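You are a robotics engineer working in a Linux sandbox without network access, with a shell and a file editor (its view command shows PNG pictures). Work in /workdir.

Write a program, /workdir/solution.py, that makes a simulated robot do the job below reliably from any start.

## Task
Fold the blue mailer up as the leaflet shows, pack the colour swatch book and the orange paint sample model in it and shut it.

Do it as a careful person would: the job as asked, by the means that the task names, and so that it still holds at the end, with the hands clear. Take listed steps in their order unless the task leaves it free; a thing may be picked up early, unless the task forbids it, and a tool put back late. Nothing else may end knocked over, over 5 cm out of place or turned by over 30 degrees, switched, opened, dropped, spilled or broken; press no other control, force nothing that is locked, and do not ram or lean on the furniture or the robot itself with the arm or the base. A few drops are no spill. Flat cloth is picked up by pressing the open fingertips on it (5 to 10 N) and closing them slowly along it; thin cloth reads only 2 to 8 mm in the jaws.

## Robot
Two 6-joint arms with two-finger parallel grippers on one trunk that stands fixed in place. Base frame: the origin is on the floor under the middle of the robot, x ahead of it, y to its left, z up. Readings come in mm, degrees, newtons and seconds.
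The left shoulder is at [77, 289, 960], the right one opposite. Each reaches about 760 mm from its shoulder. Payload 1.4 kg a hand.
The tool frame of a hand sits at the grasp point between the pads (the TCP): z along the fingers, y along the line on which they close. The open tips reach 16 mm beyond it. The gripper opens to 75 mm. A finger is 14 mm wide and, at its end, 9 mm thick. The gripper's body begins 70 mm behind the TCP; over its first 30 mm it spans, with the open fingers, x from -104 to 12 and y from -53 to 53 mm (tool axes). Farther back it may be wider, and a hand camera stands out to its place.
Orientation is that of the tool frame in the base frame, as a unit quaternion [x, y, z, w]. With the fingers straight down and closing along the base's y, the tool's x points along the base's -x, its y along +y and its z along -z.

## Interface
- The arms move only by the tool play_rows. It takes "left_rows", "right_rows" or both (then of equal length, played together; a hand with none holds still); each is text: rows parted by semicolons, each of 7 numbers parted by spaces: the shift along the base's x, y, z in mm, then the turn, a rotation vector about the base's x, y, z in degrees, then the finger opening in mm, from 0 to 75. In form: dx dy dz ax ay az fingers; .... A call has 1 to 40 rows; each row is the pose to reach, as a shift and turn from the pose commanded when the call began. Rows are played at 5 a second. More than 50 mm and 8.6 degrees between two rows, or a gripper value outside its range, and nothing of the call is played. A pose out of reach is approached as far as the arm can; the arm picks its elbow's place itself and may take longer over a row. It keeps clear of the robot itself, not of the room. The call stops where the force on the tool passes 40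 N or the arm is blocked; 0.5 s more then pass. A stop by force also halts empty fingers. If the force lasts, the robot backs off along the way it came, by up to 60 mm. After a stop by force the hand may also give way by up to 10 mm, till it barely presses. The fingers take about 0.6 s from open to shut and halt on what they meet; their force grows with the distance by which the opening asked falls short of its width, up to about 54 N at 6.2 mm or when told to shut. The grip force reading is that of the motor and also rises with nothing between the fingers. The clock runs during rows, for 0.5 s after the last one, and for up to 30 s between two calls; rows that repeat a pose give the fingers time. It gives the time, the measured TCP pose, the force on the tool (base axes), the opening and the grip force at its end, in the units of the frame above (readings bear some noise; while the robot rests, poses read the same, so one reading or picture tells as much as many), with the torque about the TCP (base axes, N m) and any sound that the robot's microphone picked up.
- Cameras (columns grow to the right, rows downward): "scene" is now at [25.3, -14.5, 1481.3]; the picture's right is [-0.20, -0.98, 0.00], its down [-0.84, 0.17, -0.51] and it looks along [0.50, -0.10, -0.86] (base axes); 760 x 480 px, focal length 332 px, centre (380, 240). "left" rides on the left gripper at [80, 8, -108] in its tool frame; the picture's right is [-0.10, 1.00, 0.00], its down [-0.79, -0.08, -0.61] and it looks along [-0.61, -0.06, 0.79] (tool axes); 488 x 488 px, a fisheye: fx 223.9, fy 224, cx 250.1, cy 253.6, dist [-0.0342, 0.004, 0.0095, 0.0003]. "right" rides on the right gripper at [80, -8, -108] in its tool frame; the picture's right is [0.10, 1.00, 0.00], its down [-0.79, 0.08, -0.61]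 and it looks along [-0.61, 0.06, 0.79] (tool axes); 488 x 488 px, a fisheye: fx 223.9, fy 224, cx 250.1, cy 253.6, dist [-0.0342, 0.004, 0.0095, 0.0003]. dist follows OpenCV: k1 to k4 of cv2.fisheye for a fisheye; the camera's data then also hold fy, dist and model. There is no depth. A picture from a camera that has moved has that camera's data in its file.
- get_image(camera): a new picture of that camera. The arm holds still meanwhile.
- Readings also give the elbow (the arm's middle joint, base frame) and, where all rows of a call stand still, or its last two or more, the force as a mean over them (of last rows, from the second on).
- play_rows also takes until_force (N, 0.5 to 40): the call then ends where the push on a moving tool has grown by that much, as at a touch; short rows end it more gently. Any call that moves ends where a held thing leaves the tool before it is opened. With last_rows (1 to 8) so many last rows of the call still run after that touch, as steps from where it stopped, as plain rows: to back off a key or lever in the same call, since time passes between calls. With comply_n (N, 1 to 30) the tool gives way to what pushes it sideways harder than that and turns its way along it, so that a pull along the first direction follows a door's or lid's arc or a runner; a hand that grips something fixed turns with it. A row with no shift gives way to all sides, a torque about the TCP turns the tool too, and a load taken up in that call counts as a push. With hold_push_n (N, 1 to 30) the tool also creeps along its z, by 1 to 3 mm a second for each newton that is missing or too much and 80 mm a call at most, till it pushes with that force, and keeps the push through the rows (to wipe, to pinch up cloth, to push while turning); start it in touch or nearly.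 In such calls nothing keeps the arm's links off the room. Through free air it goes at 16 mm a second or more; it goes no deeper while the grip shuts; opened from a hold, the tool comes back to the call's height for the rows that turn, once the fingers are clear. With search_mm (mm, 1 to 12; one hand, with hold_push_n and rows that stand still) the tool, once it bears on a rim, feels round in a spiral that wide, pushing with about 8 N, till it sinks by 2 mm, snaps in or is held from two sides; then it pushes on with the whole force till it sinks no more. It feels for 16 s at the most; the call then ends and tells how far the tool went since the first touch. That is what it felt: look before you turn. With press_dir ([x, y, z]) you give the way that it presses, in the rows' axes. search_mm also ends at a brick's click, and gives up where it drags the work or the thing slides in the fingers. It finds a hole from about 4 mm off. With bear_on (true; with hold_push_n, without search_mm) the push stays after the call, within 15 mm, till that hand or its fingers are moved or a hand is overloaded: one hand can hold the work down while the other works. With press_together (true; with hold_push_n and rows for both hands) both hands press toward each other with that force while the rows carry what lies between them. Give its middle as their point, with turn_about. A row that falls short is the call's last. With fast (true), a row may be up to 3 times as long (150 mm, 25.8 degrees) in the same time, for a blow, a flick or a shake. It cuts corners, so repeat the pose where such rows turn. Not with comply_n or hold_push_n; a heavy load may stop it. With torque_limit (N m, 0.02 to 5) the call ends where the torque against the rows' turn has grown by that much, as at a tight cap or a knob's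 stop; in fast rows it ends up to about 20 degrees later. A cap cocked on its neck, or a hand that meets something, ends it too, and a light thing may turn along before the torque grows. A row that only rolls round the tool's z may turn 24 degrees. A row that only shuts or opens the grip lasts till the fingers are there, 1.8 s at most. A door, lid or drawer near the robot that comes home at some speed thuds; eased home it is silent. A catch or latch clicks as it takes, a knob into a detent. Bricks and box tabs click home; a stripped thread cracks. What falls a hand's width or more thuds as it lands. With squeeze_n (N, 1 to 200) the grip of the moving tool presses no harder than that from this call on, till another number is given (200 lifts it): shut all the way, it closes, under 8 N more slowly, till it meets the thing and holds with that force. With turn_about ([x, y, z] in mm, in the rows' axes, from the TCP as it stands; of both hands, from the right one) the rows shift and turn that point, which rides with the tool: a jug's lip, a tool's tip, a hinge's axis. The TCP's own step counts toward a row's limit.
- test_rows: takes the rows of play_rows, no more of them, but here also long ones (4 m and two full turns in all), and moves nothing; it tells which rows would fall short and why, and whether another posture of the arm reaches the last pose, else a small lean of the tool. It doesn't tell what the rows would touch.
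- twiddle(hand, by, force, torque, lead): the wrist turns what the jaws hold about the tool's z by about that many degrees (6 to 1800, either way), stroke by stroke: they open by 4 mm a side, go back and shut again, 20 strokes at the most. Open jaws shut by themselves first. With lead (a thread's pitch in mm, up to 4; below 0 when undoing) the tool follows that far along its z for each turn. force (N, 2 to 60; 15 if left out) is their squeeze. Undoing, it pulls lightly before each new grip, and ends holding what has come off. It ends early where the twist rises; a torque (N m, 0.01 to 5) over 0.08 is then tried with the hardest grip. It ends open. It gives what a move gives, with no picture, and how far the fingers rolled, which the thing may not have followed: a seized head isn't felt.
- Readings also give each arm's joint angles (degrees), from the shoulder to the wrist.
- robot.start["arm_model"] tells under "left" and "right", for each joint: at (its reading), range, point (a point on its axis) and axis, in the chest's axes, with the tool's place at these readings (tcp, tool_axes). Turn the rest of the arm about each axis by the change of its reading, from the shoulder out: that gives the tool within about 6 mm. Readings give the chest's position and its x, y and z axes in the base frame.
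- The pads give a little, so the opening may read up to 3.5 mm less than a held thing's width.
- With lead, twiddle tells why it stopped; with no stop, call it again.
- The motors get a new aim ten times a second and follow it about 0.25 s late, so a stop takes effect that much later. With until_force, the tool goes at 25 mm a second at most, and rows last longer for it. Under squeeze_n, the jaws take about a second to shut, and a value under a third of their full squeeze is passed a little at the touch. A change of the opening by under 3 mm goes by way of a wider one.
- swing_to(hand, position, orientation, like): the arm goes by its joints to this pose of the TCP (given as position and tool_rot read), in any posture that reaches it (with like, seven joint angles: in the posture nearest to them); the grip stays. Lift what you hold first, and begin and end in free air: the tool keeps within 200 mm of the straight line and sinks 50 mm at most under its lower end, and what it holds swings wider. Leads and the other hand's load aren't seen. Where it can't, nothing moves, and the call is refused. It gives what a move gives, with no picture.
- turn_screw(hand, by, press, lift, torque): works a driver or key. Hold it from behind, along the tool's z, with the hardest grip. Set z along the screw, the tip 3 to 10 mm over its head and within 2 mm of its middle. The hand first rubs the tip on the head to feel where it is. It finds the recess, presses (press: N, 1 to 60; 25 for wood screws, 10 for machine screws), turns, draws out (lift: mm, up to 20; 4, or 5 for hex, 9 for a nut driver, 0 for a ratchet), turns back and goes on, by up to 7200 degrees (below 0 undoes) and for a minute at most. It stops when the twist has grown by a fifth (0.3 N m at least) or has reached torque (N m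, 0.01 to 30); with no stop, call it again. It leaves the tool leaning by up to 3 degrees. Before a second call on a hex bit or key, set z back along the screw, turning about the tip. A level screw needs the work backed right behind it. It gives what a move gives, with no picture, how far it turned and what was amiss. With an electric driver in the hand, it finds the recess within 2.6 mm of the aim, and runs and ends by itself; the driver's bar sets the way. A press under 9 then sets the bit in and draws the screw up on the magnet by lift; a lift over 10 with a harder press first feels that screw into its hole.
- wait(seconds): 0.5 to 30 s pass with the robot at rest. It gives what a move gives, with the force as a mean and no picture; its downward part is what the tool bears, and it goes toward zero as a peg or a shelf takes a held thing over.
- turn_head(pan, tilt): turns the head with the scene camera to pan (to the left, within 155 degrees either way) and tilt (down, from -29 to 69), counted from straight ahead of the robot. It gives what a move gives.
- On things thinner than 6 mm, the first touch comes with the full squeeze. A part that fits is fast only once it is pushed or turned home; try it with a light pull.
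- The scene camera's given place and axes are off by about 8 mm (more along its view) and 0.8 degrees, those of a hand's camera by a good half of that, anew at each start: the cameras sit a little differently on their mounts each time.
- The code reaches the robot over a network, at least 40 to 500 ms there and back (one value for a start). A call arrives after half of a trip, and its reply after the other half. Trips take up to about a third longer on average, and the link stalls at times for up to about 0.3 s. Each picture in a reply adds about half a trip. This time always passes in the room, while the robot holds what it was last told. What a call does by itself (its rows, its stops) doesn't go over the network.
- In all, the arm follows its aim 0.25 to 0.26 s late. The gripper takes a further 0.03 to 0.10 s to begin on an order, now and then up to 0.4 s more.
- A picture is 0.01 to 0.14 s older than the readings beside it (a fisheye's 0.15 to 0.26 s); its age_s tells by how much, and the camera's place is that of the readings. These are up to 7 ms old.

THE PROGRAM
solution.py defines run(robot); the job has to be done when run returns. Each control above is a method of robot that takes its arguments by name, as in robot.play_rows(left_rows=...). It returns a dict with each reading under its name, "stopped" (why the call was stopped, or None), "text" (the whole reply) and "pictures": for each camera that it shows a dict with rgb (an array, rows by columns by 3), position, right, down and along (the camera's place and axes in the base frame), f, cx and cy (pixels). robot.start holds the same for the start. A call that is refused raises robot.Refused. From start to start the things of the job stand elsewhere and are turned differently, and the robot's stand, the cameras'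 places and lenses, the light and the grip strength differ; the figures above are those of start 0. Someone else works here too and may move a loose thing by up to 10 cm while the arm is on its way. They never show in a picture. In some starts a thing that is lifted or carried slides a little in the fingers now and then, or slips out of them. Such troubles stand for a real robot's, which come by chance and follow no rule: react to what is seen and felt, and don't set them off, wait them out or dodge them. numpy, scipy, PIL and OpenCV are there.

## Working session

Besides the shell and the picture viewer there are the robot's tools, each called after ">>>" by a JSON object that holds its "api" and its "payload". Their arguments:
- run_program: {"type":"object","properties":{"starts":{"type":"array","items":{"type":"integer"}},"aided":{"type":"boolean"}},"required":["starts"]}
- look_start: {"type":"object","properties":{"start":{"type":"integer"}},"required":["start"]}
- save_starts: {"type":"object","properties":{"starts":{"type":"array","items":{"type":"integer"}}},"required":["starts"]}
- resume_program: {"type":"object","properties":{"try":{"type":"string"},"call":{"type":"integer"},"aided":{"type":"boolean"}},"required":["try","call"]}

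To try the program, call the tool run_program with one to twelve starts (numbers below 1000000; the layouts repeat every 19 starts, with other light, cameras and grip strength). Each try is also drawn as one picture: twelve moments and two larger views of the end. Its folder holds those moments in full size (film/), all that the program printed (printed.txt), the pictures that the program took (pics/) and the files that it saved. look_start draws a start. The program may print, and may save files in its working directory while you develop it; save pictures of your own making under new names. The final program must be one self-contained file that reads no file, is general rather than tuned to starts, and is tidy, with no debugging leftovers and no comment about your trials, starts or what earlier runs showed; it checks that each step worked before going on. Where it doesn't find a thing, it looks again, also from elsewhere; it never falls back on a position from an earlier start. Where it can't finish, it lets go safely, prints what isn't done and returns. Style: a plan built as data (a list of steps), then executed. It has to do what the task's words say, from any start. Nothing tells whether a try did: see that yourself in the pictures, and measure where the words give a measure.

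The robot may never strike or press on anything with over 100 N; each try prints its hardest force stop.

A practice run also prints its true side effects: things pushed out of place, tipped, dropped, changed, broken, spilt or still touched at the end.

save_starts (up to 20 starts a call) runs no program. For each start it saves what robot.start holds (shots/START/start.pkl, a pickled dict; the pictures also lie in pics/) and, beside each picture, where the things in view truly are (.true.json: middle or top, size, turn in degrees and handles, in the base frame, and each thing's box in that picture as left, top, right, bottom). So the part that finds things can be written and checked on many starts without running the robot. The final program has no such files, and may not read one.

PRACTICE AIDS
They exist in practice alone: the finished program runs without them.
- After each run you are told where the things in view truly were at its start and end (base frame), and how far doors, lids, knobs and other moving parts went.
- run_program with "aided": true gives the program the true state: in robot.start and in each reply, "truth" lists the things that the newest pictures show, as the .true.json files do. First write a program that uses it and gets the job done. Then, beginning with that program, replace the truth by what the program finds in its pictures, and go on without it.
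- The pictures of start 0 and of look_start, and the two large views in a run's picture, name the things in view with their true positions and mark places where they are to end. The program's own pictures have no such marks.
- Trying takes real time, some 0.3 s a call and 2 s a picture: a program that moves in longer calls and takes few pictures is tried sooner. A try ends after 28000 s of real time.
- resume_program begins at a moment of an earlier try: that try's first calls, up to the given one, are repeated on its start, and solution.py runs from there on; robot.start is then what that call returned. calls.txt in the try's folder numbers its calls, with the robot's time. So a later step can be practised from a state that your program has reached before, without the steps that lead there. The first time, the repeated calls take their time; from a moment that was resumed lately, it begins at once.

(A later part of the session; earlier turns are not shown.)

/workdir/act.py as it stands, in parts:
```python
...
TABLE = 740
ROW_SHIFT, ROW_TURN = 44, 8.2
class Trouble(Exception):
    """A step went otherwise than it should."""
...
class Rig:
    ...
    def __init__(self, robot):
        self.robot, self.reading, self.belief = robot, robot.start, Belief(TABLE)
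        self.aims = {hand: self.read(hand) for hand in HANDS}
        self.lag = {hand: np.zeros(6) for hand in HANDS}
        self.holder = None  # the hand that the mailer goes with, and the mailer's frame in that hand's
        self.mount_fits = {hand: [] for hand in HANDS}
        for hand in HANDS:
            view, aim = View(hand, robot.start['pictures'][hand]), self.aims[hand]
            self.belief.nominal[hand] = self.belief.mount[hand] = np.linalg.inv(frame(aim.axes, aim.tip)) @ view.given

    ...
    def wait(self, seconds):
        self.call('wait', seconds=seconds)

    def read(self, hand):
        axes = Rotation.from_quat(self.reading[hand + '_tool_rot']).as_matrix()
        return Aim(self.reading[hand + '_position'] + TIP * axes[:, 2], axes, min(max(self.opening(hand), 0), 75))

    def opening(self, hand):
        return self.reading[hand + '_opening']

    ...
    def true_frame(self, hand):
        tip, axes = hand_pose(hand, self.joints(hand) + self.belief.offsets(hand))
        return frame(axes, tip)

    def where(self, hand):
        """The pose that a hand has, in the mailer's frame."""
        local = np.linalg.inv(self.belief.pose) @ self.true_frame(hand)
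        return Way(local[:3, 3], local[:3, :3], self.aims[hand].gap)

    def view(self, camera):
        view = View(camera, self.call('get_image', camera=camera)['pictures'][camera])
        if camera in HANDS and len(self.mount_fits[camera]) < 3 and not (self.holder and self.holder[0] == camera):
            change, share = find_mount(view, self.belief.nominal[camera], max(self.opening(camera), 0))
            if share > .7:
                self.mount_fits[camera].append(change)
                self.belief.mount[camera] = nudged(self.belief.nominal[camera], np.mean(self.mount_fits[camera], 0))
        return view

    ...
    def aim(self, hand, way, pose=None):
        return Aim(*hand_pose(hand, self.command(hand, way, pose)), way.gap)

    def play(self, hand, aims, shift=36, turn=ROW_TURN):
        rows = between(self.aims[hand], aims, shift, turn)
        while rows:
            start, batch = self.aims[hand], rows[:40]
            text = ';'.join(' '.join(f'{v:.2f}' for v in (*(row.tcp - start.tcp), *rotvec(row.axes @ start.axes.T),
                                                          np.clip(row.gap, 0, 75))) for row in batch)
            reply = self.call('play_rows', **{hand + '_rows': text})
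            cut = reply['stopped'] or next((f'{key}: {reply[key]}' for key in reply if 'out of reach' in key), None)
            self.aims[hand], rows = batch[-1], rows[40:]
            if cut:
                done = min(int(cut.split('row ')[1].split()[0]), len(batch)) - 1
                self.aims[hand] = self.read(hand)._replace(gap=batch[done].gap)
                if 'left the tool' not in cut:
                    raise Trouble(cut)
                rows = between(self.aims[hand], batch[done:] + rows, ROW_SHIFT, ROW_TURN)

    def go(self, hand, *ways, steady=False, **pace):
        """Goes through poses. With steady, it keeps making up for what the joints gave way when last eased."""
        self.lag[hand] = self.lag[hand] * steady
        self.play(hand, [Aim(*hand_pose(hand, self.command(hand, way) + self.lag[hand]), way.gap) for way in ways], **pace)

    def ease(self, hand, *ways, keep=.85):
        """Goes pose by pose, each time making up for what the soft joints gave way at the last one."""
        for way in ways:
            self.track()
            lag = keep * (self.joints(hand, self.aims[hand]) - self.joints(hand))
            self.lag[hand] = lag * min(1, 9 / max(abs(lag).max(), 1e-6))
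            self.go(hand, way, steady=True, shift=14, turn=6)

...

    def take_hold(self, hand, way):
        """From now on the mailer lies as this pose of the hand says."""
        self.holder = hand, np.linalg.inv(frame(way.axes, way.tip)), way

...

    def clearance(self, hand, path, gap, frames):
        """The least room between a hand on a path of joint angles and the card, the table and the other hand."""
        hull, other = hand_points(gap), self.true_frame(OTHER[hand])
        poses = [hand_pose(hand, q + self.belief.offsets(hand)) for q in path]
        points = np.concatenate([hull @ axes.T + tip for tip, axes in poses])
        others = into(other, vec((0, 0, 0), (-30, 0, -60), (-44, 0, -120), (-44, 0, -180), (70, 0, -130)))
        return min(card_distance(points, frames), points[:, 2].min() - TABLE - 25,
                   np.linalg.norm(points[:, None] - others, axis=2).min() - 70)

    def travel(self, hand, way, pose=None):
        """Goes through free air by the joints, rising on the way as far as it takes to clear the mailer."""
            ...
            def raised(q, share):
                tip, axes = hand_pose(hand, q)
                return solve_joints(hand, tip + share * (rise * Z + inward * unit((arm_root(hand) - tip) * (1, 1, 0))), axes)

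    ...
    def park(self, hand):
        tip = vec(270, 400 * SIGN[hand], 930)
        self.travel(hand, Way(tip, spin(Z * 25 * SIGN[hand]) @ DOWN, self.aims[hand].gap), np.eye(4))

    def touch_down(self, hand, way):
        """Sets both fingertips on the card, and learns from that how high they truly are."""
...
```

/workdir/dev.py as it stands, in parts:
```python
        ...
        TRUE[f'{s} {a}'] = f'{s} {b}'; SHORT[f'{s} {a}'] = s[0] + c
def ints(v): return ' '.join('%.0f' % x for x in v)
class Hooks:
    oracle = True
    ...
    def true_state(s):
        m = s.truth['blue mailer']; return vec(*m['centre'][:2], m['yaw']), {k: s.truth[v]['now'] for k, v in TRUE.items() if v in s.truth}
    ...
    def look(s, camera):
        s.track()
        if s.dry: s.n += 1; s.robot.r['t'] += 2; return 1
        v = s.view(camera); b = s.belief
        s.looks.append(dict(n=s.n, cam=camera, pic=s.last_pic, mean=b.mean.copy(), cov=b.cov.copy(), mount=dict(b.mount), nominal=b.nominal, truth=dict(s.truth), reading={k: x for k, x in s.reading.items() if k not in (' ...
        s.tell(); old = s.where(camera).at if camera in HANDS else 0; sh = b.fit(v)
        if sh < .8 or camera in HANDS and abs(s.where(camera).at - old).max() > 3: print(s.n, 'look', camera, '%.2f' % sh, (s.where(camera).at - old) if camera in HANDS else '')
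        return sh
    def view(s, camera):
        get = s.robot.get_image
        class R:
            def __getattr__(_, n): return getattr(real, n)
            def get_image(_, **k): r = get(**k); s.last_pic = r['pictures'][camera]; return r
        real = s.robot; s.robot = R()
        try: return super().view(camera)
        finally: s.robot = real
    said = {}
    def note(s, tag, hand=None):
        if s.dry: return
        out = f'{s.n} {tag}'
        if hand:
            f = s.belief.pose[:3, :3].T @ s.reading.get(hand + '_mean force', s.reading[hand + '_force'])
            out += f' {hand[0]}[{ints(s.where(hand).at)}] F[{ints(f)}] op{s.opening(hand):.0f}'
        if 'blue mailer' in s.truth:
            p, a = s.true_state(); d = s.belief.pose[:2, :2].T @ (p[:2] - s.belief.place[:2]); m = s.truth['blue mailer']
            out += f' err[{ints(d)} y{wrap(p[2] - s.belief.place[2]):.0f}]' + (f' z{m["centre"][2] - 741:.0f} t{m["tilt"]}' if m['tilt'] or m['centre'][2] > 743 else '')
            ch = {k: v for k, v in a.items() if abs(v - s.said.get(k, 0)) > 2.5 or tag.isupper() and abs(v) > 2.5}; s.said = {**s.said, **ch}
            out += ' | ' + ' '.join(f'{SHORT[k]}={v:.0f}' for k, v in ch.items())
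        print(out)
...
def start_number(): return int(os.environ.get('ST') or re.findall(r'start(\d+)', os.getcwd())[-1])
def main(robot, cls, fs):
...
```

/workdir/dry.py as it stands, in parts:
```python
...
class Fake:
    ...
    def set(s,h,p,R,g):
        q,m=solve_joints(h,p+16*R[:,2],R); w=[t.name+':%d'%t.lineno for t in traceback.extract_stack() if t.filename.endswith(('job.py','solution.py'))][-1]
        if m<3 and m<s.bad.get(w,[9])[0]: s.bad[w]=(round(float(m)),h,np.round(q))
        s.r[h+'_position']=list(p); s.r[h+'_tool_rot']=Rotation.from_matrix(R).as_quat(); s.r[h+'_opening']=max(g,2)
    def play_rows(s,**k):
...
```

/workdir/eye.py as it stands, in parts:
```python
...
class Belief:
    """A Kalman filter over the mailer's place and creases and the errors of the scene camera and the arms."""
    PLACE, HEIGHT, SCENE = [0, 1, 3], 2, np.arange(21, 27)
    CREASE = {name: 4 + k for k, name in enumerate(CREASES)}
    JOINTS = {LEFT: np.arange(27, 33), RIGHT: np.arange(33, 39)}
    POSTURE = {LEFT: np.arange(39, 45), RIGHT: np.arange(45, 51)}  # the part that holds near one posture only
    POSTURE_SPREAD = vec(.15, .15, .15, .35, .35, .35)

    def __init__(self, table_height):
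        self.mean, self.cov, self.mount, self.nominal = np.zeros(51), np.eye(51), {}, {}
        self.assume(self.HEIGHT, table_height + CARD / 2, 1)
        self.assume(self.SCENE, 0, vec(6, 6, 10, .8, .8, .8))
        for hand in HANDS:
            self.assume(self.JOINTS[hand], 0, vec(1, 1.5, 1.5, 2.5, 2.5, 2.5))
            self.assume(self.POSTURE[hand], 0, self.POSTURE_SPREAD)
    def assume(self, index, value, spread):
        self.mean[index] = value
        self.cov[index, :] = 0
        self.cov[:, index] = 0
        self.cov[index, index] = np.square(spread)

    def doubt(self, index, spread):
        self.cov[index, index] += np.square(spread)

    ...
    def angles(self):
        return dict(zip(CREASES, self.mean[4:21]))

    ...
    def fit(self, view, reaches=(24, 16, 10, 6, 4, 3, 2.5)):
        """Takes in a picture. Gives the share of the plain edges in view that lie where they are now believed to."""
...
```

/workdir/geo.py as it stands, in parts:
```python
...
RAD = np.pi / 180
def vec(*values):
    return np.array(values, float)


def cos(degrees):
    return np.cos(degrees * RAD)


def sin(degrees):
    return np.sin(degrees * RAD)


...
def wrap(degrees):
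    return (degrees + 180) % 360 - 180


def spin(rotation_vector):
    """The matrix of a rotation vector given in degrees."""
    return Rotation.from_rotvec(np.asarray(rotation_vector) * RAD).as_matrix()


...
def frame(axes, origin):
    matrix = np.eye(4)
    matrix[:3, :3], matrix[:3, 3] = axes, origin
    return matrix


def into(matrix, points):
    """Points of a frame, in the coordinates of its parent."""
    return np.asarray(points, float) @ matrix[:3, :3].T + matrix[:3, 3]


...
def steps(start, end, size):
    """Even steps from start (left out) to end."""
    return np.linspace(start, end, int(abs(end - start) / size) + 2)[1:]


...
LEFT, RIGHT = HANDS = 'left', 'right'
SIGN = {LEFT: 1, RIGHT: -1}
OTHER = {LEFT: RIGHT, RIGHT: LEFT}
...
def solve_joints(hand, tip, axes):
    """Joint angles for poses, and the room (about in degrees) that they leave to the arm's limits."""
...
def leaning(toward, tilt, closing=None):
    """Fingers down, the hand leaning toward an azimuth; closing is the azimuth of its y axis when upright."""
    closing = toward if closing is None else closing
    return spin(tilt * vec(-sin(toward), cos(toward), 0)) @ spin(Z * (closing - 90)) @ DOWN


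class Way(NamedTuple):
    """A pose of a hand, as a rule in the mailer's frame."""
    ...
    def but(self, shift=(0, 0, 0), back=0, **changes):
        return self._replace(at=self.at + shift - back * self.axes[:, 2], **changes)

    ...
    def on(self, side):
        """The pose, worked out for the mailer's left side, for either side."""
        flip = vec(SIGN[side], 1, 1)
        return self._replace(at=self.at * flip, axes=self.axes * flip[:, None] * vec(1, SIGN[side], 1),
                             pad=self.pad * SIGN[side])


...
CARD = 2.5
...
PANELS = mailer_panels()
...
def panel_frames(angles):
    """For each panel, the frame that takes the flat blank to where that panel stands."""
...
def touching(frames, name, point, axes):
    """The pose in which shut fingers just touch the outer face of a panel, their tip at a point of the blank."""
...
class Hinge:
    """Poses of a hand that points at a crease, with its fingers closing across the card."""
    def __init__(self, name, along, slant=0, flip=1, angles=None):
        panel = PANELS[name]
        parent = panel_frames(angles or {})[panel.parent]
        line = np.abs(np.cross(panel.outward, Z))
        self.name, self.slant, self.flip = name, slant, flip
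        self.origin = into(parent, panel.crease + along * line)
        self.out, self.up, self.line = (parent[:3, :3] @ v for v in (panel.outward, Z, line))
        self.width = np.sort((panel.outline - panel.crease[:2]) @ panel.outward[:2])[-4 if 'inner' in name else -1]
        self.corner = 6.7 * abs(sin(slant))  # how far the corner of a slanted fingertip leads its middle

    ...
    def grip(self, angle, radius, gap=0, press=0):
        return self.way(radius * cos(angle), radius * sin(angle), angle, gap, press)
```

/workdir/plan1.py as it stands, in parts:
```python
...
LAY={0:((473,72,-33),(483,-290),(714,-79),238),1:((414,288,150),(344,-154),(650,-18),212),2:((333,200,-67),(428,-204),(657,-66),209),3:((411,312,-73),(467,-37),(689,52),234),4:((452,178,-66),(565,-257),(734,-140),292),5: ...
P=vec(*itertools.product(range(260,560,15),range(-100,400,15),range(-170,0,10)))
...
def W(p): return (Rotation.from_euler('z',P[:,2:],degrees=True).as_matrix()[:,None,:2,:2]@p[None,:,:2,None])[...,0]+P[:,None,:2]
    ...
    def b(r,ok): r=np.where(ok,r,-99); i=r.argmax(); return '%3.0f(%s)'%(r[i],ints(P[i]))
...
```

```bash
cd /workdir && python3 - <<'E'
s=open('eye.py').read()
s=s.replace("POSTURE_SPREAD = vec(.15, .15, .15, .35, .35, .35)","POSTURE_SPREAD = vec(.35, .35, .4, .5, .45, .45)")
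open('eye.py','w').write(s)
s=open('act.py').read()
s=s.replace("len(self.mount_fits[camera]) < 3 and not (self.holder and self.holder[0] == camera):","len(self.mount_fits[camera]) < 4 and self.opening(camera) > 35:")
s=s.replace("max(self.opening(camera), 0))\n            if share > .7:","self.opening(camera))\n            if share > .85:")
a=s.index("    def take_hold("); b=s.index("    def clearance(")
s=s[:a]+'''    def held_place(self):
        """Where the mailer is, going by the holding hand alone."""
        held = self.true_frame(self.holder)
        turn = held[:3, :3] @ self.held_way.axes.T
        yaw = np.arctan2(turn[1, 0] - turn[0, 1], turn[0, 0] + turn[1, 1]) / RAD
        return vec(*(held[:3, 3] - spin(Z * yaw) @ self.held_way.tip)[:2], yaw)

    def track(self):
        """Lets the believed mailer go along with the hand that holds it."""
        if self.holder:
            place = self.held_place()
            self.belief.mean[Belief.PLACE] = place + spin(Z * place[2]) @ self.held_error

    def anchor(self):
        if self.holder:
            place = self.held_place()
            error = self.belief.place - place
            self.held_error = spin(-Z * place[2]) @ vec(*error[:2], wrap(error[2]))

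'''+s[b:]
s=s.replace("        self.holder = None  # the hand that the mailer goes with, and the mailer's frame in that hand's\n","        self.holder = self.held_way = self.held_error = None  # the hand that the mailer goes with, and its pose on it\n")
s=s.replace("    def play(self, hand, aims, shift=36, turn=ROW_TURN):","    def play(self, hand, aims, shift=36, turn=ROW_TURN, **options):")
s=s.replace("**{hand + '_rows': text})","**{hand + '_rows': text}, **options)")
open('act.py','w').write(s)
s=open('geo.py').read()
s=s.replace("""        self.corner =""","""        self.width += 57 * (name == 'lid')  # the lid is held by its flap
        self.corner =""")
open('geo.py','w').write(s)
E
cat > ways.py <<'E'
from act import *

# ---------------------------------------------------------------- hand poses of the folds
# Poses at one side of the mailer are worked out for its left side; Way.on mirrors them.

SCOOP = 47  # a finger at this angle slides in under a raised edge
HOLD = 13   # the force with which the holding hand keeps the mailer on the table
# Creases spring back to about 0.6 of the angle that they were held at, so they are bent well beyond square.
FRONT_FOLD, BACK_FOLD, EAR_FOLD, WING_FOLD = 146, 134, 134, 155
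WALL_LOW = 70  # walls that lean out this far lift their ears clear of the rising side
WALL_GRIP, LID_GRIP = 25, 87  # how far from the crease the fingertips hold


def straddle(hinge, inside, lean, gap, press=0):
    """One fingertip on the card inside a crease, the other one beyond the panel's edge."""
    return hinge.way(-inside, CARD / 2 + hinge.corner, 90 + lean, gap, press, pad=1)


def handle_ways(hinge):
    return [straddle(hinge, 9, -2, 75), straddle(hinge, 9, -2, 75).but(55 * Z), straddle(hinge, 5, 38, 56),
            hinge.way(hinge.width + 12, 4, SCOOP, 40, pad=-1), hinge.way(hinge.width + 14, 30, SCOOP, 40, pad=-1),
            hinge.grip(SCOOP, hinge.width - 20)]


def hinges(name, hand, along, slants, angles=None):
    """Ways to hold a panel toward the hand's own side, leaning to that side."""
    return [Hinge(name, -along * SIGN[hand], -slant * SIGN[hand], flip, angles) for slant in slants for flip in (1, -1)]


def hold_ways(hinge):
    return [hinge.grip(angle, WALL_GRIP) for angle in (60, 90)] + [hinge.grip(80, WALL_GRIP).but(back=62)]


def presser(hinge, press=0):
    return hinge.way(-62, CARD / 2 + hinge.corner, 72, 0, press).but(-hinge.origin[0] * X)


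def beside_lid(out):
    return Way(vec(-out, 160, 4), leaning(190, 50))


def under_lid(angle):
    """A finger that raises the back wall by the lid, from the side."""
    axes, frames = beside_lid(0).axes, panel_frames({'back': angle})
    return Way(into(frames['lid'], vec(-60, 160, np.interp(angle, [0, 14, 50, 90], [4, -22, -20, -11]))), axes)


def behind_ear(end, wall, angle):
    axes = leaning(190 if end == 'front' else np.interp(angle, [30, 130], [182, 215]), 48)
    name = f'left {end} ear'
    way = touching(panel_frames({end: wall, name: angle}), name, (-123, -73.5 if end == 'front' else 69), axes)
    return way.but(max(7 - way.at[2], 0) * Z)


def at_side(x, z, tilt, gap=0, forward=1, pad=0):
    return Way(vec(x, -10, z), spin(24 * forward * X) @ leaning(180, tilt), gap, 0, pad)


def under_side(angle):
    """A finger that raises the side's three panels as one."""
    return at_side(-88.3 - 100 * cos(angle) - 4 * sin(angle), 100 * sin(angle) - 4 * cos(angle),
                   np.interp(angle, [30, 90], [48, 20]), forward=np.interp(angle, [30, 80], [0, 1]))


def rolling(angle):
    """One finger rolls the inner wall over, while the other one stays outside the outer wall."""
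    x, z = -85 + 42 * sin(angle) - 2 * cos(angle), 61 + 42 * cos(angle) + 2 * sin(angle)
    outer = np.interp(angle, [125, 160], [-99, -91])
    return at_side(x, z, np.interp(angle, [0, 90], [20, 0]), 0 if angle < 40 else x - outer, pad=-1)


def on_wall(closing, z, press=0):
    return Way(vec(-85, -4, z), spin(22 * X) @ leaning(180, 0, closing), 0, press)


def side_ways(side):
    ways = [behind_ear(end, wall, angle) for end, wall in (('front', 88), ('back', WALL_LOW)) for angle in (-15, 60, 130)]
    ways += [at_side(-235, 10, 48, forward=0), under_side(60), under_side(90), rolling(45), rolling(90), rolling(178)]
    return [way.on(side) for way in ways]


def behind_wing(angles, angle):
    axes = leaning(np.interp(angle, [20, 155], [182, 240]), 52)
    return touching(panel_frames({**angles, 'left wing': angle}), 'left wing', (-118, 172), axes)


def on_lid(back, lid, radius=45, across=35):
    return touching(panel_frames({'back': back, 'lid': lid}), 'lid', (-across, 112.4 + radius), leaning(185, 40))


def on_flap(back, lid, flap, radius=40, across=3):
    frames = panel_frames({'back': back, 'lid': lid, 'flap': flap})
    return touching(frames, 'flap', (-across, 212 + radius), leaning(240, 45))


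def backstop(option, press=0):
    """Shut fingers that stand on the table, with the flat of one of them behind the top of the back wall."""
    slant, flip = option
    axes = leaning(180, slant, 90 * flip)
    middle = axes @ vec(-19, 0, -58 / cos(slant))
    return Way(vec(-middle[0], 75, 6.7 * sin(slant) - CARD / 2), axes, 0, press)


def item_grip(option, at, yaw, gap=0):
    """Fingers across a thing that lies along the azimuth yaw."""
    slant, flip = option
    return Way(at + 6.7 * abs(sin(slant)) * Z, leaning(yaw, slant, yaw + 90 * flip), gap)


def place_frame(place, height=TABLE + CARD / 2):
    return frame(spin(Z * place[2]), vec(*place[:2], height))


def reach_room(hand, places, ways):
    """For each place of the mailer, the least room that the poses leave to the arm's limits."""
    turns = Rotation.from_euler('z', places[:, 2:], degrees=True).as_matrix()[:, None]
    tips = (turns @ vec(*[way.tip for way in ways])[..., None])[..., 0]
    tips += np.c_[places[:, :2], np.full(len(places), TABLE)][:, None]
    return solve_joints(hand, tips, turns @ vec(*[way.axes for way in ways]))[1].min(1)


class Need(NamedTuple):
    """Poses that a hand has to reach, in one of several ways."""
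    hand: str
    ways: object
    options: list = (None,)

    def rooms(self, places):
        return np.array([reach_room(self.hand, places, self.ways(option)) for option in self.options])

    def best(self, place):
        return self.options[self.rooms(place[None]).argmax()]


def front_need(hand):
    return Need(hand, lambda hinge: handle_ways(hinge) + [hinge.grip(90, 40)], hinges('front', hand, 55, (-30, -15, 0, 15, 30)))


def hold_need(hand):
    return Need(hand, hold_ways, hinges('front', hand, 55, (20, 32)))


def back_needs(hand):
    pusher = [way.on(OTHER[hand]) for way in [beside_lid(165), beside_lid(60), *map(under_lid, (20, 45, 90, BACK_FOLD))]]
    return [hold_need(hand)._replace(ways=lambda hinge: hold_ways(hinge) + [hinge.grip(72, WALL_GRIP).but(115 * Z), presser(hinge)]),
            Need(OTHER[hand], lambda _: pusher)]


def side_needs(side):
    return [hold_need(OTHER[side]), Need(side, lambda _: side_ways(side)),
            Need(side, lambda closing: [on_wall(closing, z).on(side) for z in (64, 100)], (90, -90))]


def wing_needs(side, angles, tilt=0):
    hand = OTHER[side]
    return [Need(hand, lambda hinge: [hinge.grip(0, LID_GRIP), hinge.grip(0, LID_GRIP).but(back=100), hinge.grip(tilt, LID_GRIP)],
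                 hinges('lid', hand, 40, (15, 30), angles)),
            Need(side, lambda _: [behind_wing(angles, angle).but(out * X).on(side)
                                  for angle, out in ((-20, -45), (-20, 0), (60, 0), (WING_FOLD, 0))])]


def tuck_needs(hand):
    """The hand tucks the flap in, while the other one holds the lid down or stands behind the mailer."""
    other = OTHER[hand]
    return [Need(other, lambda option: [backstop(option).but(back=back).on(other) for back in (0, 90)],
                 list(itertools.product((10, 20, 30), (1, -1)))),
            Need(other, lambda _: [on_lid(88, lid).on(other) for lid in (25, 88)]),
            Need(hand, lambda _: [way.on(hand) for way in (on_flap(88, 88, 0), on_flap(88, 82, 75), on_flap(88, 52, 40),
                                                           on_flap(88, 60, 112), on_lid(88, 60, 80, 0), on_lid(88, 90, 80, 0))])]
E
cat > job.py <<'E'
from ways import *

# ---------------------------------------------------------------- the job

ITEMS = {'book': vec(115, 36, 16), 'model': vec(100, 42, 19)}
PLACES = vec(*itertools.product(range(290, 530, 15), range(-60, 390, 15), range(-180, 180, 10)))


class Job(Rig):
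    def __init__(self, robot):
        super().__init__(robot)
        self.hinge = self.radius = self.angle = None
        self.done = set()

    def look(self, camera):
        self.track()
        share = self.belief.fit(self.view(camera))
        self.anchor()
        return share

    def note(self, tag, hand=None):
        pass

    def expect(self, name, angle, spread):
        self.belief.assume(Belief.CREASE[name], angle, spread)

    def crease(self, name):
        return self.belief.angles[name]

    def back_off(self):
        """Lets go and takes both hands away."""
        holder, self.holder = self.holder, None
        for hand in sorted(HANDS, key=lambda hand: hand == holder):
            here = self.where(hand)
            if here.at[2] < 170 or hand == holder:
                gap = 30 if hand == holder else min(75, self.opening(hand) + 14 * (self.opening(hand) > 1))
                self.go(hand, here, here.but(gap=gap), here.but(gap=gap), here.but(15 * Z, 70, gap=gap))
            self.park(hand)
        self.belief.doubt(Belief.PLACE, vec(10, 10, 5))

    # ------------------------------------------------------------ choosing where to work

    def station(self, needs, angles=None):
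        """The free place at which the hands best reach what they have to."""
        here = self.belief.place
        places = np.r_[here[None], self.free_places(PLACES, angles or self.belief.angles)]
        if self.holder:
            needs = [Need(self.holder, lambda _: [self.held_way, self.held_way.but(10 * Z)]), *needs]
        room = np.full(len(places), 99.)
        for need in needs:
            room = np.minimum(room, need.rooms(places).max(0))
            keep = room > min(room.max() - 40, -10)
            places, room = places[keep], room[keep]
        effort = np.hypot(*(places[:, :2] - here[:2]).T) / 50 + abs(wrap(places[:, 2] - here[2])) / 20
        best = (np.minimum(room, 17) - effort - (effort > 0)).argmax()
        self.note('station %s %.0f' % (places[best], room[best]))
        return places[best]

    # ------------------------------------------------------------ holding the mailer by a panel

    def lift_edge(self, hand, hinge, touch):
        """Breaks the crease of a flat panel, so that its edge stays a little off the table."""
        width, gap = hinge.width, min(75, hinge.width + 14)
        start = straddle(hinge, 9, -2, gap)
        self.travel(hand, start.but(55 * Z))
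        self.look(hand)
        if touch:
            self.note('touch %s' % np.round(self.touch_down(hand, start), 1), hand)
        self.go(hand, start.but(6 * Z), steady=touch)
        self.ease(hand, start.but(3 * Z), start.but(2 * Z))
        self.go(hand, start.but(press=2), *[straddle(hinge, 9, -3, gap, 20)] * 2, steady=True, shift=10)
        course = [(7.5, -3, 9), (5.5, -3, 5), (5.5, -3, 4)] + [(5.5, 5.4 * k - 2, 4 - 1.8 * k) for k in range(1, 6)]
        self.go(hand, *[straddle(hinge, inside, lean, width + spare, 20) for inside, lean, spare in course + [(5.5, 38, -5)] * 2],
                steady=True)
        self.note('lift', hand)
        self.go(hand, straddle(hinge, 5.5, 38, width - 5, 8), straddle(hinge, 6, 23, gap, 4), straddle(hinge, 6, 13, gap),
                straddle(hinge, 6, 0, 75).but(45 * Z), turn=5)
        self.expect(hinge.name, 16, 8)
        self.belief.doubt(Belief.PLACE, vec(4, 4, 2))

    def scoop(self, hand, hinge):
        """Pinches a panel whose edge is a little off the table."""
        self.travel(hand, hinge.way(hinge.width + 14, 30, SCOOP, 40, pad=-1))
        self.look(hand)
        rest = min(self.crease(hinge.name), SCOOP)
        over = np.clip((hinge.width * sin(rest) - 4 - hinge.corner) / sin(SCOOP) + hinge.corner, 6, 24)

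        def lower_finger(angle, gap=None):
            gap = over * np.tan((SCOOP - angle) * RAD) + CARD if gap is None else gap
            return hinge.way(hinge.width * cos(angle) - over * cos(SCOOP), hinge.width * sin(angle) - over * sin(SCOOP) - 1,
                             SCOOP, gap, pad=-1)

        start = lower_finger(rest, 40)
        self.go(hand, start.but(26 * hinge.out + 12 * Z))
        self.ease(hand, start.but(24 * hinge.out + 4 * Z), start.but(14 * hinge.out + Z), start)
        self.note('scoop %.0f' % over, hand)
        self.go(hand, lower_finger(rest, lower_finger(rest).gap + 8), *map(lower_finger, np.linspace(rest, SCOOP, 5)),
                *[lower_finger(SCOOP, 0)] * 3, steady=True, shift=15)
        self.grasped(hand, hinge, SCOOP, hinge.width - over)

    def pinch(self, hand, hinge, radius, least=-90):
        """Pinches a panel that stands up."""
        depth = hinge.width - radius
        self.travel(hand, hinge.grip(max(self.crease(hinge.name), least), radius, 44).but(back=depth + 28))
        self.look(hand)
        angle = max(self.crease(hinge.name), least)
        self.go(hand, hinge.grip(angle, radius, 40).but(back=depth + 10), hinge.grip(angle, radius, 30),
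                *[hinge.grip(angle, radius)] * 3)
        self.grasped(hand, hinge, angle, radius)

    def take(self, hand, hinge):
        """Pinches a panel next to the table, flat or raised."""
        for attempt in range(4):
            if self.crease(hinge.name) > 42:
                return self.pinch(hand, hinge, hinge.width - 36, SCOOP)
            if self.crease(hinge.name) > (17 if attempt < 2 else 11):
                return self.scoop(hand, hinge)
            self.lift_edge(hand, hinge, self.crease(hinge.name) < 4)
            self.look(hand)
        raise Trouble(f'the {hinge.name} panel stays flat')

    def grasped(self, hand, hinge, angle, radius):
        self.note('pinch', hand)
        if self.opening(hand) < .8:
            raise Trouble(f'the {hand} hand missed the {hinge.name} panel')
        self.holder, self.hinge, self.radius, self.angle = hand, hinge, radius, angle
        self.held_way = hinge.grip(angle, radius)
        self.anchor()
        self.held_error *= (*hinge.line[:2], 0)  # the pinch draws the card into line with the fingers

    def hold_front(self, need):
        """Has the front wall held deep by a hand, in a way that suits what is to come."""
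        if self.holder == need.hand and self.hinge.name == 'front' and self.radius <= WALL_GRIP + 1 and \
                need._replace(options=[self.hinge]).rooms(self.belief.place[None]).max() > 6:
            return
        if self.holder:
            hand = self.let_go()
            if hand != need.hand:
                self.park(hand)
        self.pinch(need.hand, need.best(self.belief.place), WALL_GRIP, SCOOP)

    def bend(self, angle, press=0, rise=0):
        """Turns the held panel about its crease."""
        way = self.hinge.grip(angle, self.radius)
        self.go(self.holder, *[self.hinge.grip(a, self.radius, 0, min(press, 4)) for a in steps(self.angle, angle, 6)],
                *[way.but(rise * Z, press=press)] * 2)
        self.angle, self.held_way = angle, way
        self.expect(self.hinge.name, angle, 3)

    def carry(self, place, height=4):
        self.track()
        start = self.belief.place
        route = vec(*(place[:2] - start[:2]), wrap(place[2] - start[2]))
        if abs(route).max() < 4:
            return
        poses = [place_frame(start + share * route, self.belief.mean[Belief.HEIGHT])
                 for share in np.linspace(0, 1, int(max(np.hypot(*route[:2]) / 20, abs(route[2]) / 6)) + 2)]
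        self.play(self.holder, [self.aim(self.holder, self.held_way.but(height * Z), pose) for pose in poses] +
                  [self.aim(self.holder, self.held_way, poses[-1])] * 2)
        self.track()
        self.belief.doubt(Belief.PLACE, vec(4, 4, 2))

    def let_go(self, angle=None):
        hand, hinge, radius, angle = self.holder, self.hinge, self.radius, angle or self.angle
        self.bend(angle)
        self.track()
        self.holder = None
        self.go(hand, *[hinge.grip(angle, radius, gap) for gap in (8, 22, 30, 30)],
                hinge.grip(angle, radius, 30).but(back=hinge.width - radius + 24))
        self.expect(hinge.name, angle, 8)
        self.belief.doubt(Belief.PLACE, vec(3, 3, 1.5))
        return hand

    def settle(self, needs, angles=None):
        """Brings the mailer to where these needs are met; the first one is that of the hand on the front wall."""
        if not self.holder:
            hand = max(HANDS, key=lambda h: hold_need(h).rooms(self.belief.place[None]).max() + 8 * (h == needs[0].hand))
            self.hold_front(hold_need(hand))
        self.carry(self.station(needs, angles))
        self.hold_front(needs[0])
        needs = [needs[0]._replace(options=[self.hinge]), *needs[1:]]
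        if min(need.rooms(self.belief.place[None]).max() for need in needs) < 8:
            self.carry(self.station(needs, angles))

    # ------------------------------------------------------------ the folds

    def fold_front(self):
        hand = max(HANDS, key=lambda h: front_need(h).rooms(self.belief.place[None]).max())
        self.take(hand, front_need(hand).best(self.belief.place))
        self.bend(85)
        self.carry(self.station([Need(hand, lambda _: [self.hinge.grip(a, self.radius) for a in (70, 110, FRONT_FOLD)])]))
        self.bend(FRONT_FOLD, 1)
        self.wait(8)
        self.note('over', hand)
        self.bend(80)

    def fold_back(self, hand=LEFT):
        """Raises the back wall with one hand, while the other one keeps the base down."""
        side = OTHER[hand]
        self.settle(back_needs(hand), {'front': 80})
        hinge = self.hinge
        self.travel(side, beside_lid(165).but(40 * Z).on(side))
        self.look(side)
        self.bend(76, rise=115)
        self.ease(side, *[beside_lid(out).but(up * Z).on(side) for out, up in ((160, 10), (140, 3), (100, 2), (60, 2))])
        self.let_go(WALL_LOW)
        self.note('on finger', side)
        self.go(hand, presser(hinge).but(back=85), presser(hinge).but(back=25))
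        self.go(hand, presser(hinge, 4), presser(hinge, HOLD), presser(hinge, HOLD), shift=12)
        self.note('press', hand)
        for start, angle in ((10, 45), (45, 88)):
            self.ease(side, *[under_lid(a).on(side) for a in steps(start, angle, 10)])
            self.note('back %d' % angle, side)
        self.go(side, *[under_lid(a).on(side) for a in steps(88, 45, 9)])
        self.go(hand, presser(hinge, 3), presser(hinge).but(back=85))
        self.expect('back', 50, 8)
        self.pinch(hand, hinge, WALL_GRIP, SCOOP)
        self.bend(60, HOLD)
        self.ease(side, *[under_lid(a).on(side) for a in steps(45, BACK_FOLD, 10)])
        self.wait(8)
        self.note('back held', side)
        self.ease(side, *[under_lid(BACK_FOLD - less).on(side) for less in (10, 22)], keep=.6)
        self.go(side, *[under_lid(a).on(side) for a in steps(BACK_FOLD - 22, 55, 10)], under_lid(55).but(-95 * X).on(side))
        self.expect('back', 78, 8)
        self.bend(80)
        self.look(side)

    def fold_ear(self, side, end):
        def pose(angle, out=0, up=0):
            return behind_ear(end, self.crease(end), angle).but(vec(-out, 0, up)).on(side)

        self.settle(side_needs(side))
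        self.bend(88, HOLD)
        self.travel(side, pose(-15, 45, 20))
        self.look(side)
        start = max(self.crease(f'{side} {end} ear') - 25, -15)
        self.go(side, pose(start, 25), pose(start))
        self.ease(side, *map(pose, steps(start + 5, EAR_FOLD, 16)))
        self.wait(7)
        self.note('ear held', side)
        self.ease(side, pose(EAR_FOLD - 25), pose(EAR_FOLD - 55), keep=.5)
        self.go(side, *map(pose, steps(EAR_FOLD - 55, 45, 15)), pose(45, 25, 10), pose(45, 50, 30))
        self.expect(f'{side} {end} ear', 80, 10)
        self.look(side)

    def fold_side(self, side):
        def beside(x, z):
            return at_side(x, z, 48, forward=0).on(side)

        self.settle(side_needs(side))
        self.travel(side, beside(-240, 35))
        self.look(side)
        self.bend(WALL_LOW, rise=48)
        self.go(side, beside(-235, 10), beside(-192, 10), beside(-192, 40))
        self.bend(WALL_LOW - 4, HOLD)
        self.ease(side, *[under_side(a).on(side) for a in steps(25, 65, 11)])
        self.note('side 65', side)
        self.bend(88, HOLD)
        self.ease(side, *[under_side(a).on(side) for a in steps(65, 90, 13)])
        self.note('side 90', side)
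        self.ease(side, *[rolling(a).on(side) for a in steps(0, 90, 16)])
        for name, angle, spread in (('outer', 88, 4), ('top', 80, 12), ('inner', 10, 8)):
            self.expect(f'{side} {name}', angle, spread)
        self.look(side)
        self.note('roll 90', side)
        for start, angle in ((85, 135), (135, 160), (160, 178)):
            self.ease(side, *[rolling(a).on(side) for a in steps(start, angle, 13)])
            self.note(f'roll {angle}', side)
        self.go(side, *[at_side(-85, 19, 0, gap).on(side) for gap in (8, 0, 0, 0)])
        self.note('squeeze', side)
        self.go(side, *[at_side(-85, z, 0, 30).on(side) for z in (19, 19, 19, 90)])
        for name, angle in (('outer', 90), ('top', 80), ('inner', 100)):
            self.expect(f'{side} {name}', angle, 6)
        self.note('let go', side)
        closing = side_needs(side)[2].best(self.belief.place)
        self.travel(side, on_wall(closing, 100).on(side))
        self.look(side)
        self.ease(side, *[on_wall(closing, z).on(side) for z in (80, 71)])
        for press in (5, 16):
            self.go(side, *[on_wall(closing, 65, press).on(side)] * 3, steady=True)
            self.note('press %d' % press, side)
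        self.go(side, on_wall(closing, 65, 3).on(side), on_wall(closing, 110).on(side))

    def pack(self, name):
        size, (middle, yaw) = ITEMS[name], self.find_item(name)
        rest = vec(0, -3, CARD / 2 + 4 + (ITEMS['book'][2] if name == 'model' else 0))
        options = list(itertools.product((-30, -15, 0, 15, 30), (1, -1)))
        world = place_frame(np.zeros(3), 0)

        def room(hand, option, turn):
            pick = item_grip(option, middle + (4 - size[2] / 2 - TABLE) * Z, yaw + turn)
            return min(reach_room(hand, np.zeros((1, 3)), [pick, pick.but(90 * Z)])[0], 20 - abs(option[0]) / 5), \
                Need(hand, lambda _: [item_grip(option, rest + up * Z, 0) for up in (0, 90)])

        choices = [(hand, option, turn) for hand in HANDS for option in options for turn in (0, 180) if room(hand, option, turn)[0] > 5]

        def merit(choice):
            first, need = room(*choice)
            return min(first, need.rooms(self.belief.place[None]).max())

        hand, option, turn = max(choices, key=merit)
        if self.holder:
            self.park(OTHER[self.holder])
            if merit((hand, option, turn)) < 8:
                self.carry(self.station([room(hand, option, turn)[1]]))
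            self.park(self.let_go(90))
        self.travel(hand, item_grip(option, middle + 70 * Z, yaw + turn, 75), world)
        middle, seen = self.find_item(name, hand)
        pick = item_grip(option, middle + (4 - size[2] / 2) * Z, seen + 180 * round((yaw + turn - seen) / 180), 70)
        self.play(hand, [self.aim(hand, way, world) for way in (pick.but(25 * Z), pick, pick)], shift=20)
        self.play(hand, [self.aim(hand, pick.but(gap=0), world)] * 4, squeeze_n=20)
        self.play(hand, [self.aim(hand, pick.but(90 * Z, gap=0), world)])
        self.note('picked', hand)
        self.travel(hand, item_grip(option, rest + 85 * Z, 0))
        self.look(hand)
        self.ease(hand, item_grip(option, rest + 70 * Z, 0))
        self.go(hand, item_grip(option, rest + 2 * Z, 0), item_grip(option, rest + 2 * Z, 0), steady=True, shift=20)
        self.note('set', hand)
        self.go(hand, *[item_grip(option, rest + up * Z, 0, size[1] + 10) for up in (2, 2, 2, 100)], steady=True, squeeze_n=200)
        self.park(hand)

    def lid_needs(self):
        return wing_needs(LEFT, {'back': 88}, 62) + wing_needs(RIGHT, {'back': 88}) + tuck_needs(RIGHT)

    def fold_wing(self, side):
        def pose(angle, out=0):
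            return behind_wing(self.belief.angles, angle).but(-out * X).on(side)

        hand = OTHER[side]
        if self.holder:
            self.park(self.let_go())
        self.look('scene')
        self.pinch(hand, wing_needs(side, self.belief.angles, 62 * (side == LEFT))[0].best(self.belief.place), LID_GRIP)
        self.carry(self.station([wing_needs(side, self.belief.angles, 62 * (side == LEFT))[0]._replace(options=[self.hinge])] + self.lid_needs()))
        self.bend(0, 6)
        self.travel(side, pose(-20, 45))
        self.look(side)
        start = max(self.crease(f'{side} wing') - 30, -20)
        self.go(side, pose(start, 25), pose(start))
        self.ease(side, *map(pose, steps(start + 5, WING_FOLD, 16)))
        self.wait(7)
        self.note('wing held', side)
        self.ease(side, pose(WING_FOLD - 25), pose(WING_FOLD - 55), keep=.5)
        self.go(side, *map(pose, steps(WING_FOLD - 55, 55, 15)), pose(55, 60))
        self.expect(f'{side} wing', 92, 10)
        self.look(side)

    def fold_flap(self, hand=RIGHT):
        other = OTHER[hand]
        self.park(other)
        self.bend(62, 5)
        self.wait(4)
        self.note('lid 62', hand)
        self.let_go(40)
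        self.park(hand)
        back, lid = self.crease('back'), self.crease('lid')
        self.travel(other, on_lid(back, lid - 10).but(back=45).on(other))
        self.look(other)
        back, lid = self.crease('back'), self.crease('lid')
        self.note('lid rest', other)
        self.go(other, on_lid(back, lid - 10).on(other))
        self.ease(other, *[on_lid(back, a).on(other) for a in steps(lid, 88, 10)])
        self.go(other, *[on_lid(back, 88).but(press=10).on(other)] * 2)
        self.expect('lid', 88, 4)
        self.note('lid down', other)
        self.travel(hand, on_flap(back, 88, -10, across=30).but(back=40).on(hand))
        self.look(hand)
        self.ease(hand, *[on_flap(back, np.interp(a, [40, 78], [88, 81]), a, across=30).on(hand) for a in steps(-15, 78, 13)])
        self.wait(5)
        self.note('flap held', hand)
        self.go(hand, on_flap(back, 84, 55, across=30).on(hand), on_flap(back, 88, 30, across=30).but(-45 * Y, 30).on(hand))
        self.go(other, *[on_lid(back, a).on(other) for a in steps(88, 40, 12)], on_lid(back, 40).but(back=50).on(other))
        self.expect('lid', 53, 10)
        self.expect('flap', 46, 10)
        self.belief.doubt(Belief.PLACE, vec(5, 5, 3))
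        self.look(other)

    def tuck(self, hand=RIGHT, most=116):
        other = OTHER[hand]
        option = tuck_needs(hand)[0].best(self.belief.place)
        self.travel(other, backstop(option).but(12 * Y, 80).on(other))
        self.look(other)
        self.go(other, backstop(option).but(12 * Y + 12 * Z).on(other))
        self.ease(other, backstop(option).but(5 * Y + 5 * Z).on(other), backstop(option).but(3 * Z).on(other))
        self.go(other, *[backstop(option, 12).on(other)] * 3, steady=True)
        self.note('backstop', other)
        back, lid, flap = (self.crease(name) for name in ('back', 'lid', 'flap'))
        self.travel(hand, on_flap(back, lid, flap - 15).but(back=30).on(hand))
        self.look(hand)
        back, lid, flap = (self.crease(name) for name in ('back', 'lid', 'flap'))
        self.go(hand, on_flap(back, lid, flap - 8).on(hand))
        for a in steps(flap - 5, most, 11):
            self.ease(hand, on_flap(np.interp(a, [flap, 90], [back, 90]), np.interp(a, [flap, 90], [lid, 50]), a).on(hand))
            self.note('tuck %.0f' % a, hand)
        for a in (55, 59, 63):
            self.ease(hand, on_flap(90, a, 114, 37).on(hand))
            self.note('down %.0f' % a, hand)
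        self.go(hand, on_flap(90, 63, 100, 30).on(hand), on_flap(90, 63, 80, 10).but(25 * Z).on(hand))
        self.note('in', hand)
        self.go(other, backstop(option, 2).on(other), backstop(option).but(10 * Y, 100).on(other))
        self.park(other)
        self.expect('lid', 62, 10)
        self.expect('flap', 105, 12)
        self.look('scene')

    def shut(self, hand=RIGHT):
        back, lid = self.crease('back'), self.crease('lid')
        self.travel(hand, on_lid(back, lid - 5, 80, 0).but(back=30).on(hand))
        self.look(hand)
        self.ease(hand, *[on_lid(90, a, 80, 0).on(hand) for a in steps(lid - 5, 90, 7)])
        self.go(hand, *[on_lid(90, 91, 80, 0).but(press=8).on(hand)] * 2)
        self.note('shut', hand)
        self.wait(15)
        self.go(hand, on_lid(90, 90, 80, 0).on(hand), on_lid(90, 60, 80, 0).but(back=40).on(hand))
        self.park(hand)
        self.expect('lid', 85, 8)
        self.expect('flap', 88, 10)
        self.look('scene')
E
python3 - <<'E'
s=open('/workdir/dev.py').read()
s=s.replace("        return sh\n","        s.anchor(); return sh\n")
s=s.replace("    said = {}\n","""    def free_places(s, P, ang):
        _, tr, lf, ed = LAY[start_number() % 19]; T = panel_frames(ang)
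        pts = lambda names: np.concatenate([into(T[n], np.c_[PANELS[n].outline, 0 * PANELS[n].outline[:, 0]]) for n in names])
        Rm = Rotation.from_euler('z', P[:, 2:], degrees=True).as_matrix()[:, None, :2, :2]; W = lambda p: (Rm @ p[None, :, :2, None])[..., 0] + P[:, None, :2]
        a = pts(PANELS); low = W(a[a[:, 2] < 30]); b = W(pts(['base'])); a = W(a)
        return P[(a[..., 0].max(1) < lf[0] - 10) & (a[..., 0].min(1) > 165) & (b[..., 0].min(1) > ed + 15) & (abs(low - tr).max(2).min(1) > 100)]
    def find_item(s, name, hand=None):
        if hand and not s.dry: s.look(hand)
        t = s.truth[{'book': 'colour swatch book', 'model': 'orange paint sample model'}[name]]; return vec(*t['centre']), t['yaw']
    said = {}
""")
s=s.replace("def ints(v)",open('/workdir/plan1.py').read().split('\n')[2]+"\ndef ints(v)")
s=s.replace("        if s.dry: return\n        out","        if s.dry: return print(' ', tag) if tag.startswith('station') and os.environ.get('V') else None\n        out")
open('/workdir/dev.py','w').write(s)
E
cat > solution.py <<'E'
import sys; sys.path.insert(0,'/workdir')
from dev import *
def survey(j):
    j.look('scene'); j.travel(RIGHT,Way(vec(400,0,860),leaning(221,15,131),75),np.eye(4)); j.look(RIGHT); j.park(RIGHT)
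PLAN=[('front',Job.fold_front,(),{'front':(60,120)}),('back',Job.fold_back,(),{'back':(62,100)})]
for s in (RIGHT,LEFT):
    PLAN+=[(f'{s} {e} ear',Job.fold_ear,(s,e),{f'{s} {e} ear':(62,100)}) for e in ('front','back')]+[(s+' side',Job.fold_side,(s,),{s+' outer':(80,100),s+' inner':(75,125)})]
PLAN+=[('book',Job.pack,('book',),{}),('model',Job.pack,('model',),{})]+[(s+' wing',Job.fold_wing,(s,),{s+' wing':(75,115)}) for s in (RIGHT,LEFT)]
PLAN+=[('flap',Job.fold_flap,(),{}),('tuck',Job.tuck,(),{'flap':(85,130)}),('shut',Job.shut,(),{})]
def whole(j):
    survey(j)
    for name,f,args,want in PLAN:
        for k in range(2):
            try: f(j,*args)
            except Trouble as e:
                if j.dry: raise
                print('TROUBLE',name,str(e)[:60],[f'{t.name}:{t.lineno}' for t in traceback.extract_tb(e.__traceback__)[1:3]]); j.view('scene'); j.back_off(); j.look('scene'); j.note('AFTER')
                if not want: continue
            if j.dry: break
            j.view('scene'); a=j.true_state()[1]; j.note(name.upper() if name in('left side','shut') else '== '+name)
            if all(lo<=a[n]<=hi for n,(lo,hi) in want.items()): break
        else: raise Trouble('gave up '+name)
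    j.wait(10); j.note('END')
def run(robot): main(robot,Job,whole)
E
sed -i "s/endswith(('job.py'/endswith(('job.py','ways.py'/" dry.py; sed -i "s/s.r\[h+'_opening'\]=max(g,2)/s.r[h+'_opening']=max(g,2)/" dry.py; time V=1 python3 dry.py 4
```

```text
  station [455. 180. -20.] 18
  station [ 440.  180. -110.] 23
  station [425. 150. -90.] 17
  station [425. 150. -90.] 17
  station [425. 150. -90.] 17
  station [425. 120. -90.] 17
  station [425.  75. -90.] 21
  station [425.  30. -90.] 21
  station [395.  30. -80.] 1
FAILED Trouble("a pose is out of the right arm's reach") ['main:75', 'whole:14', 'fold_wing:336', 'travel:165', 'command:94']
   fold_side:261 2 left [ 51.  27. 111.  26. 108.  47.]
   fold_side:267 1 left [ 50.  31. 116.  17. 108.  46.]
   fold_side:269 1 left [ 50.  31. 117.  16. 108.  45.]
   fold_side:271 1 left [ 50.  31. 117.  16. 108.  45.]
   fold_side:276 -1 left [ 50.  10. 127.  27. 108.  46.]
   pinch:107 -1 left [ 26.  41.  80.  56.  58. 119.]
   carry:158 -1 left [ 26.  40.  80.  57.  58. 119.]
   bend:145 3 left [ 11.  40.  85.  58.  63. 115.]
4 dry 238 calls 517 s
real	0m17.066s
user	0m16.026s
sys	0m0.924s
```

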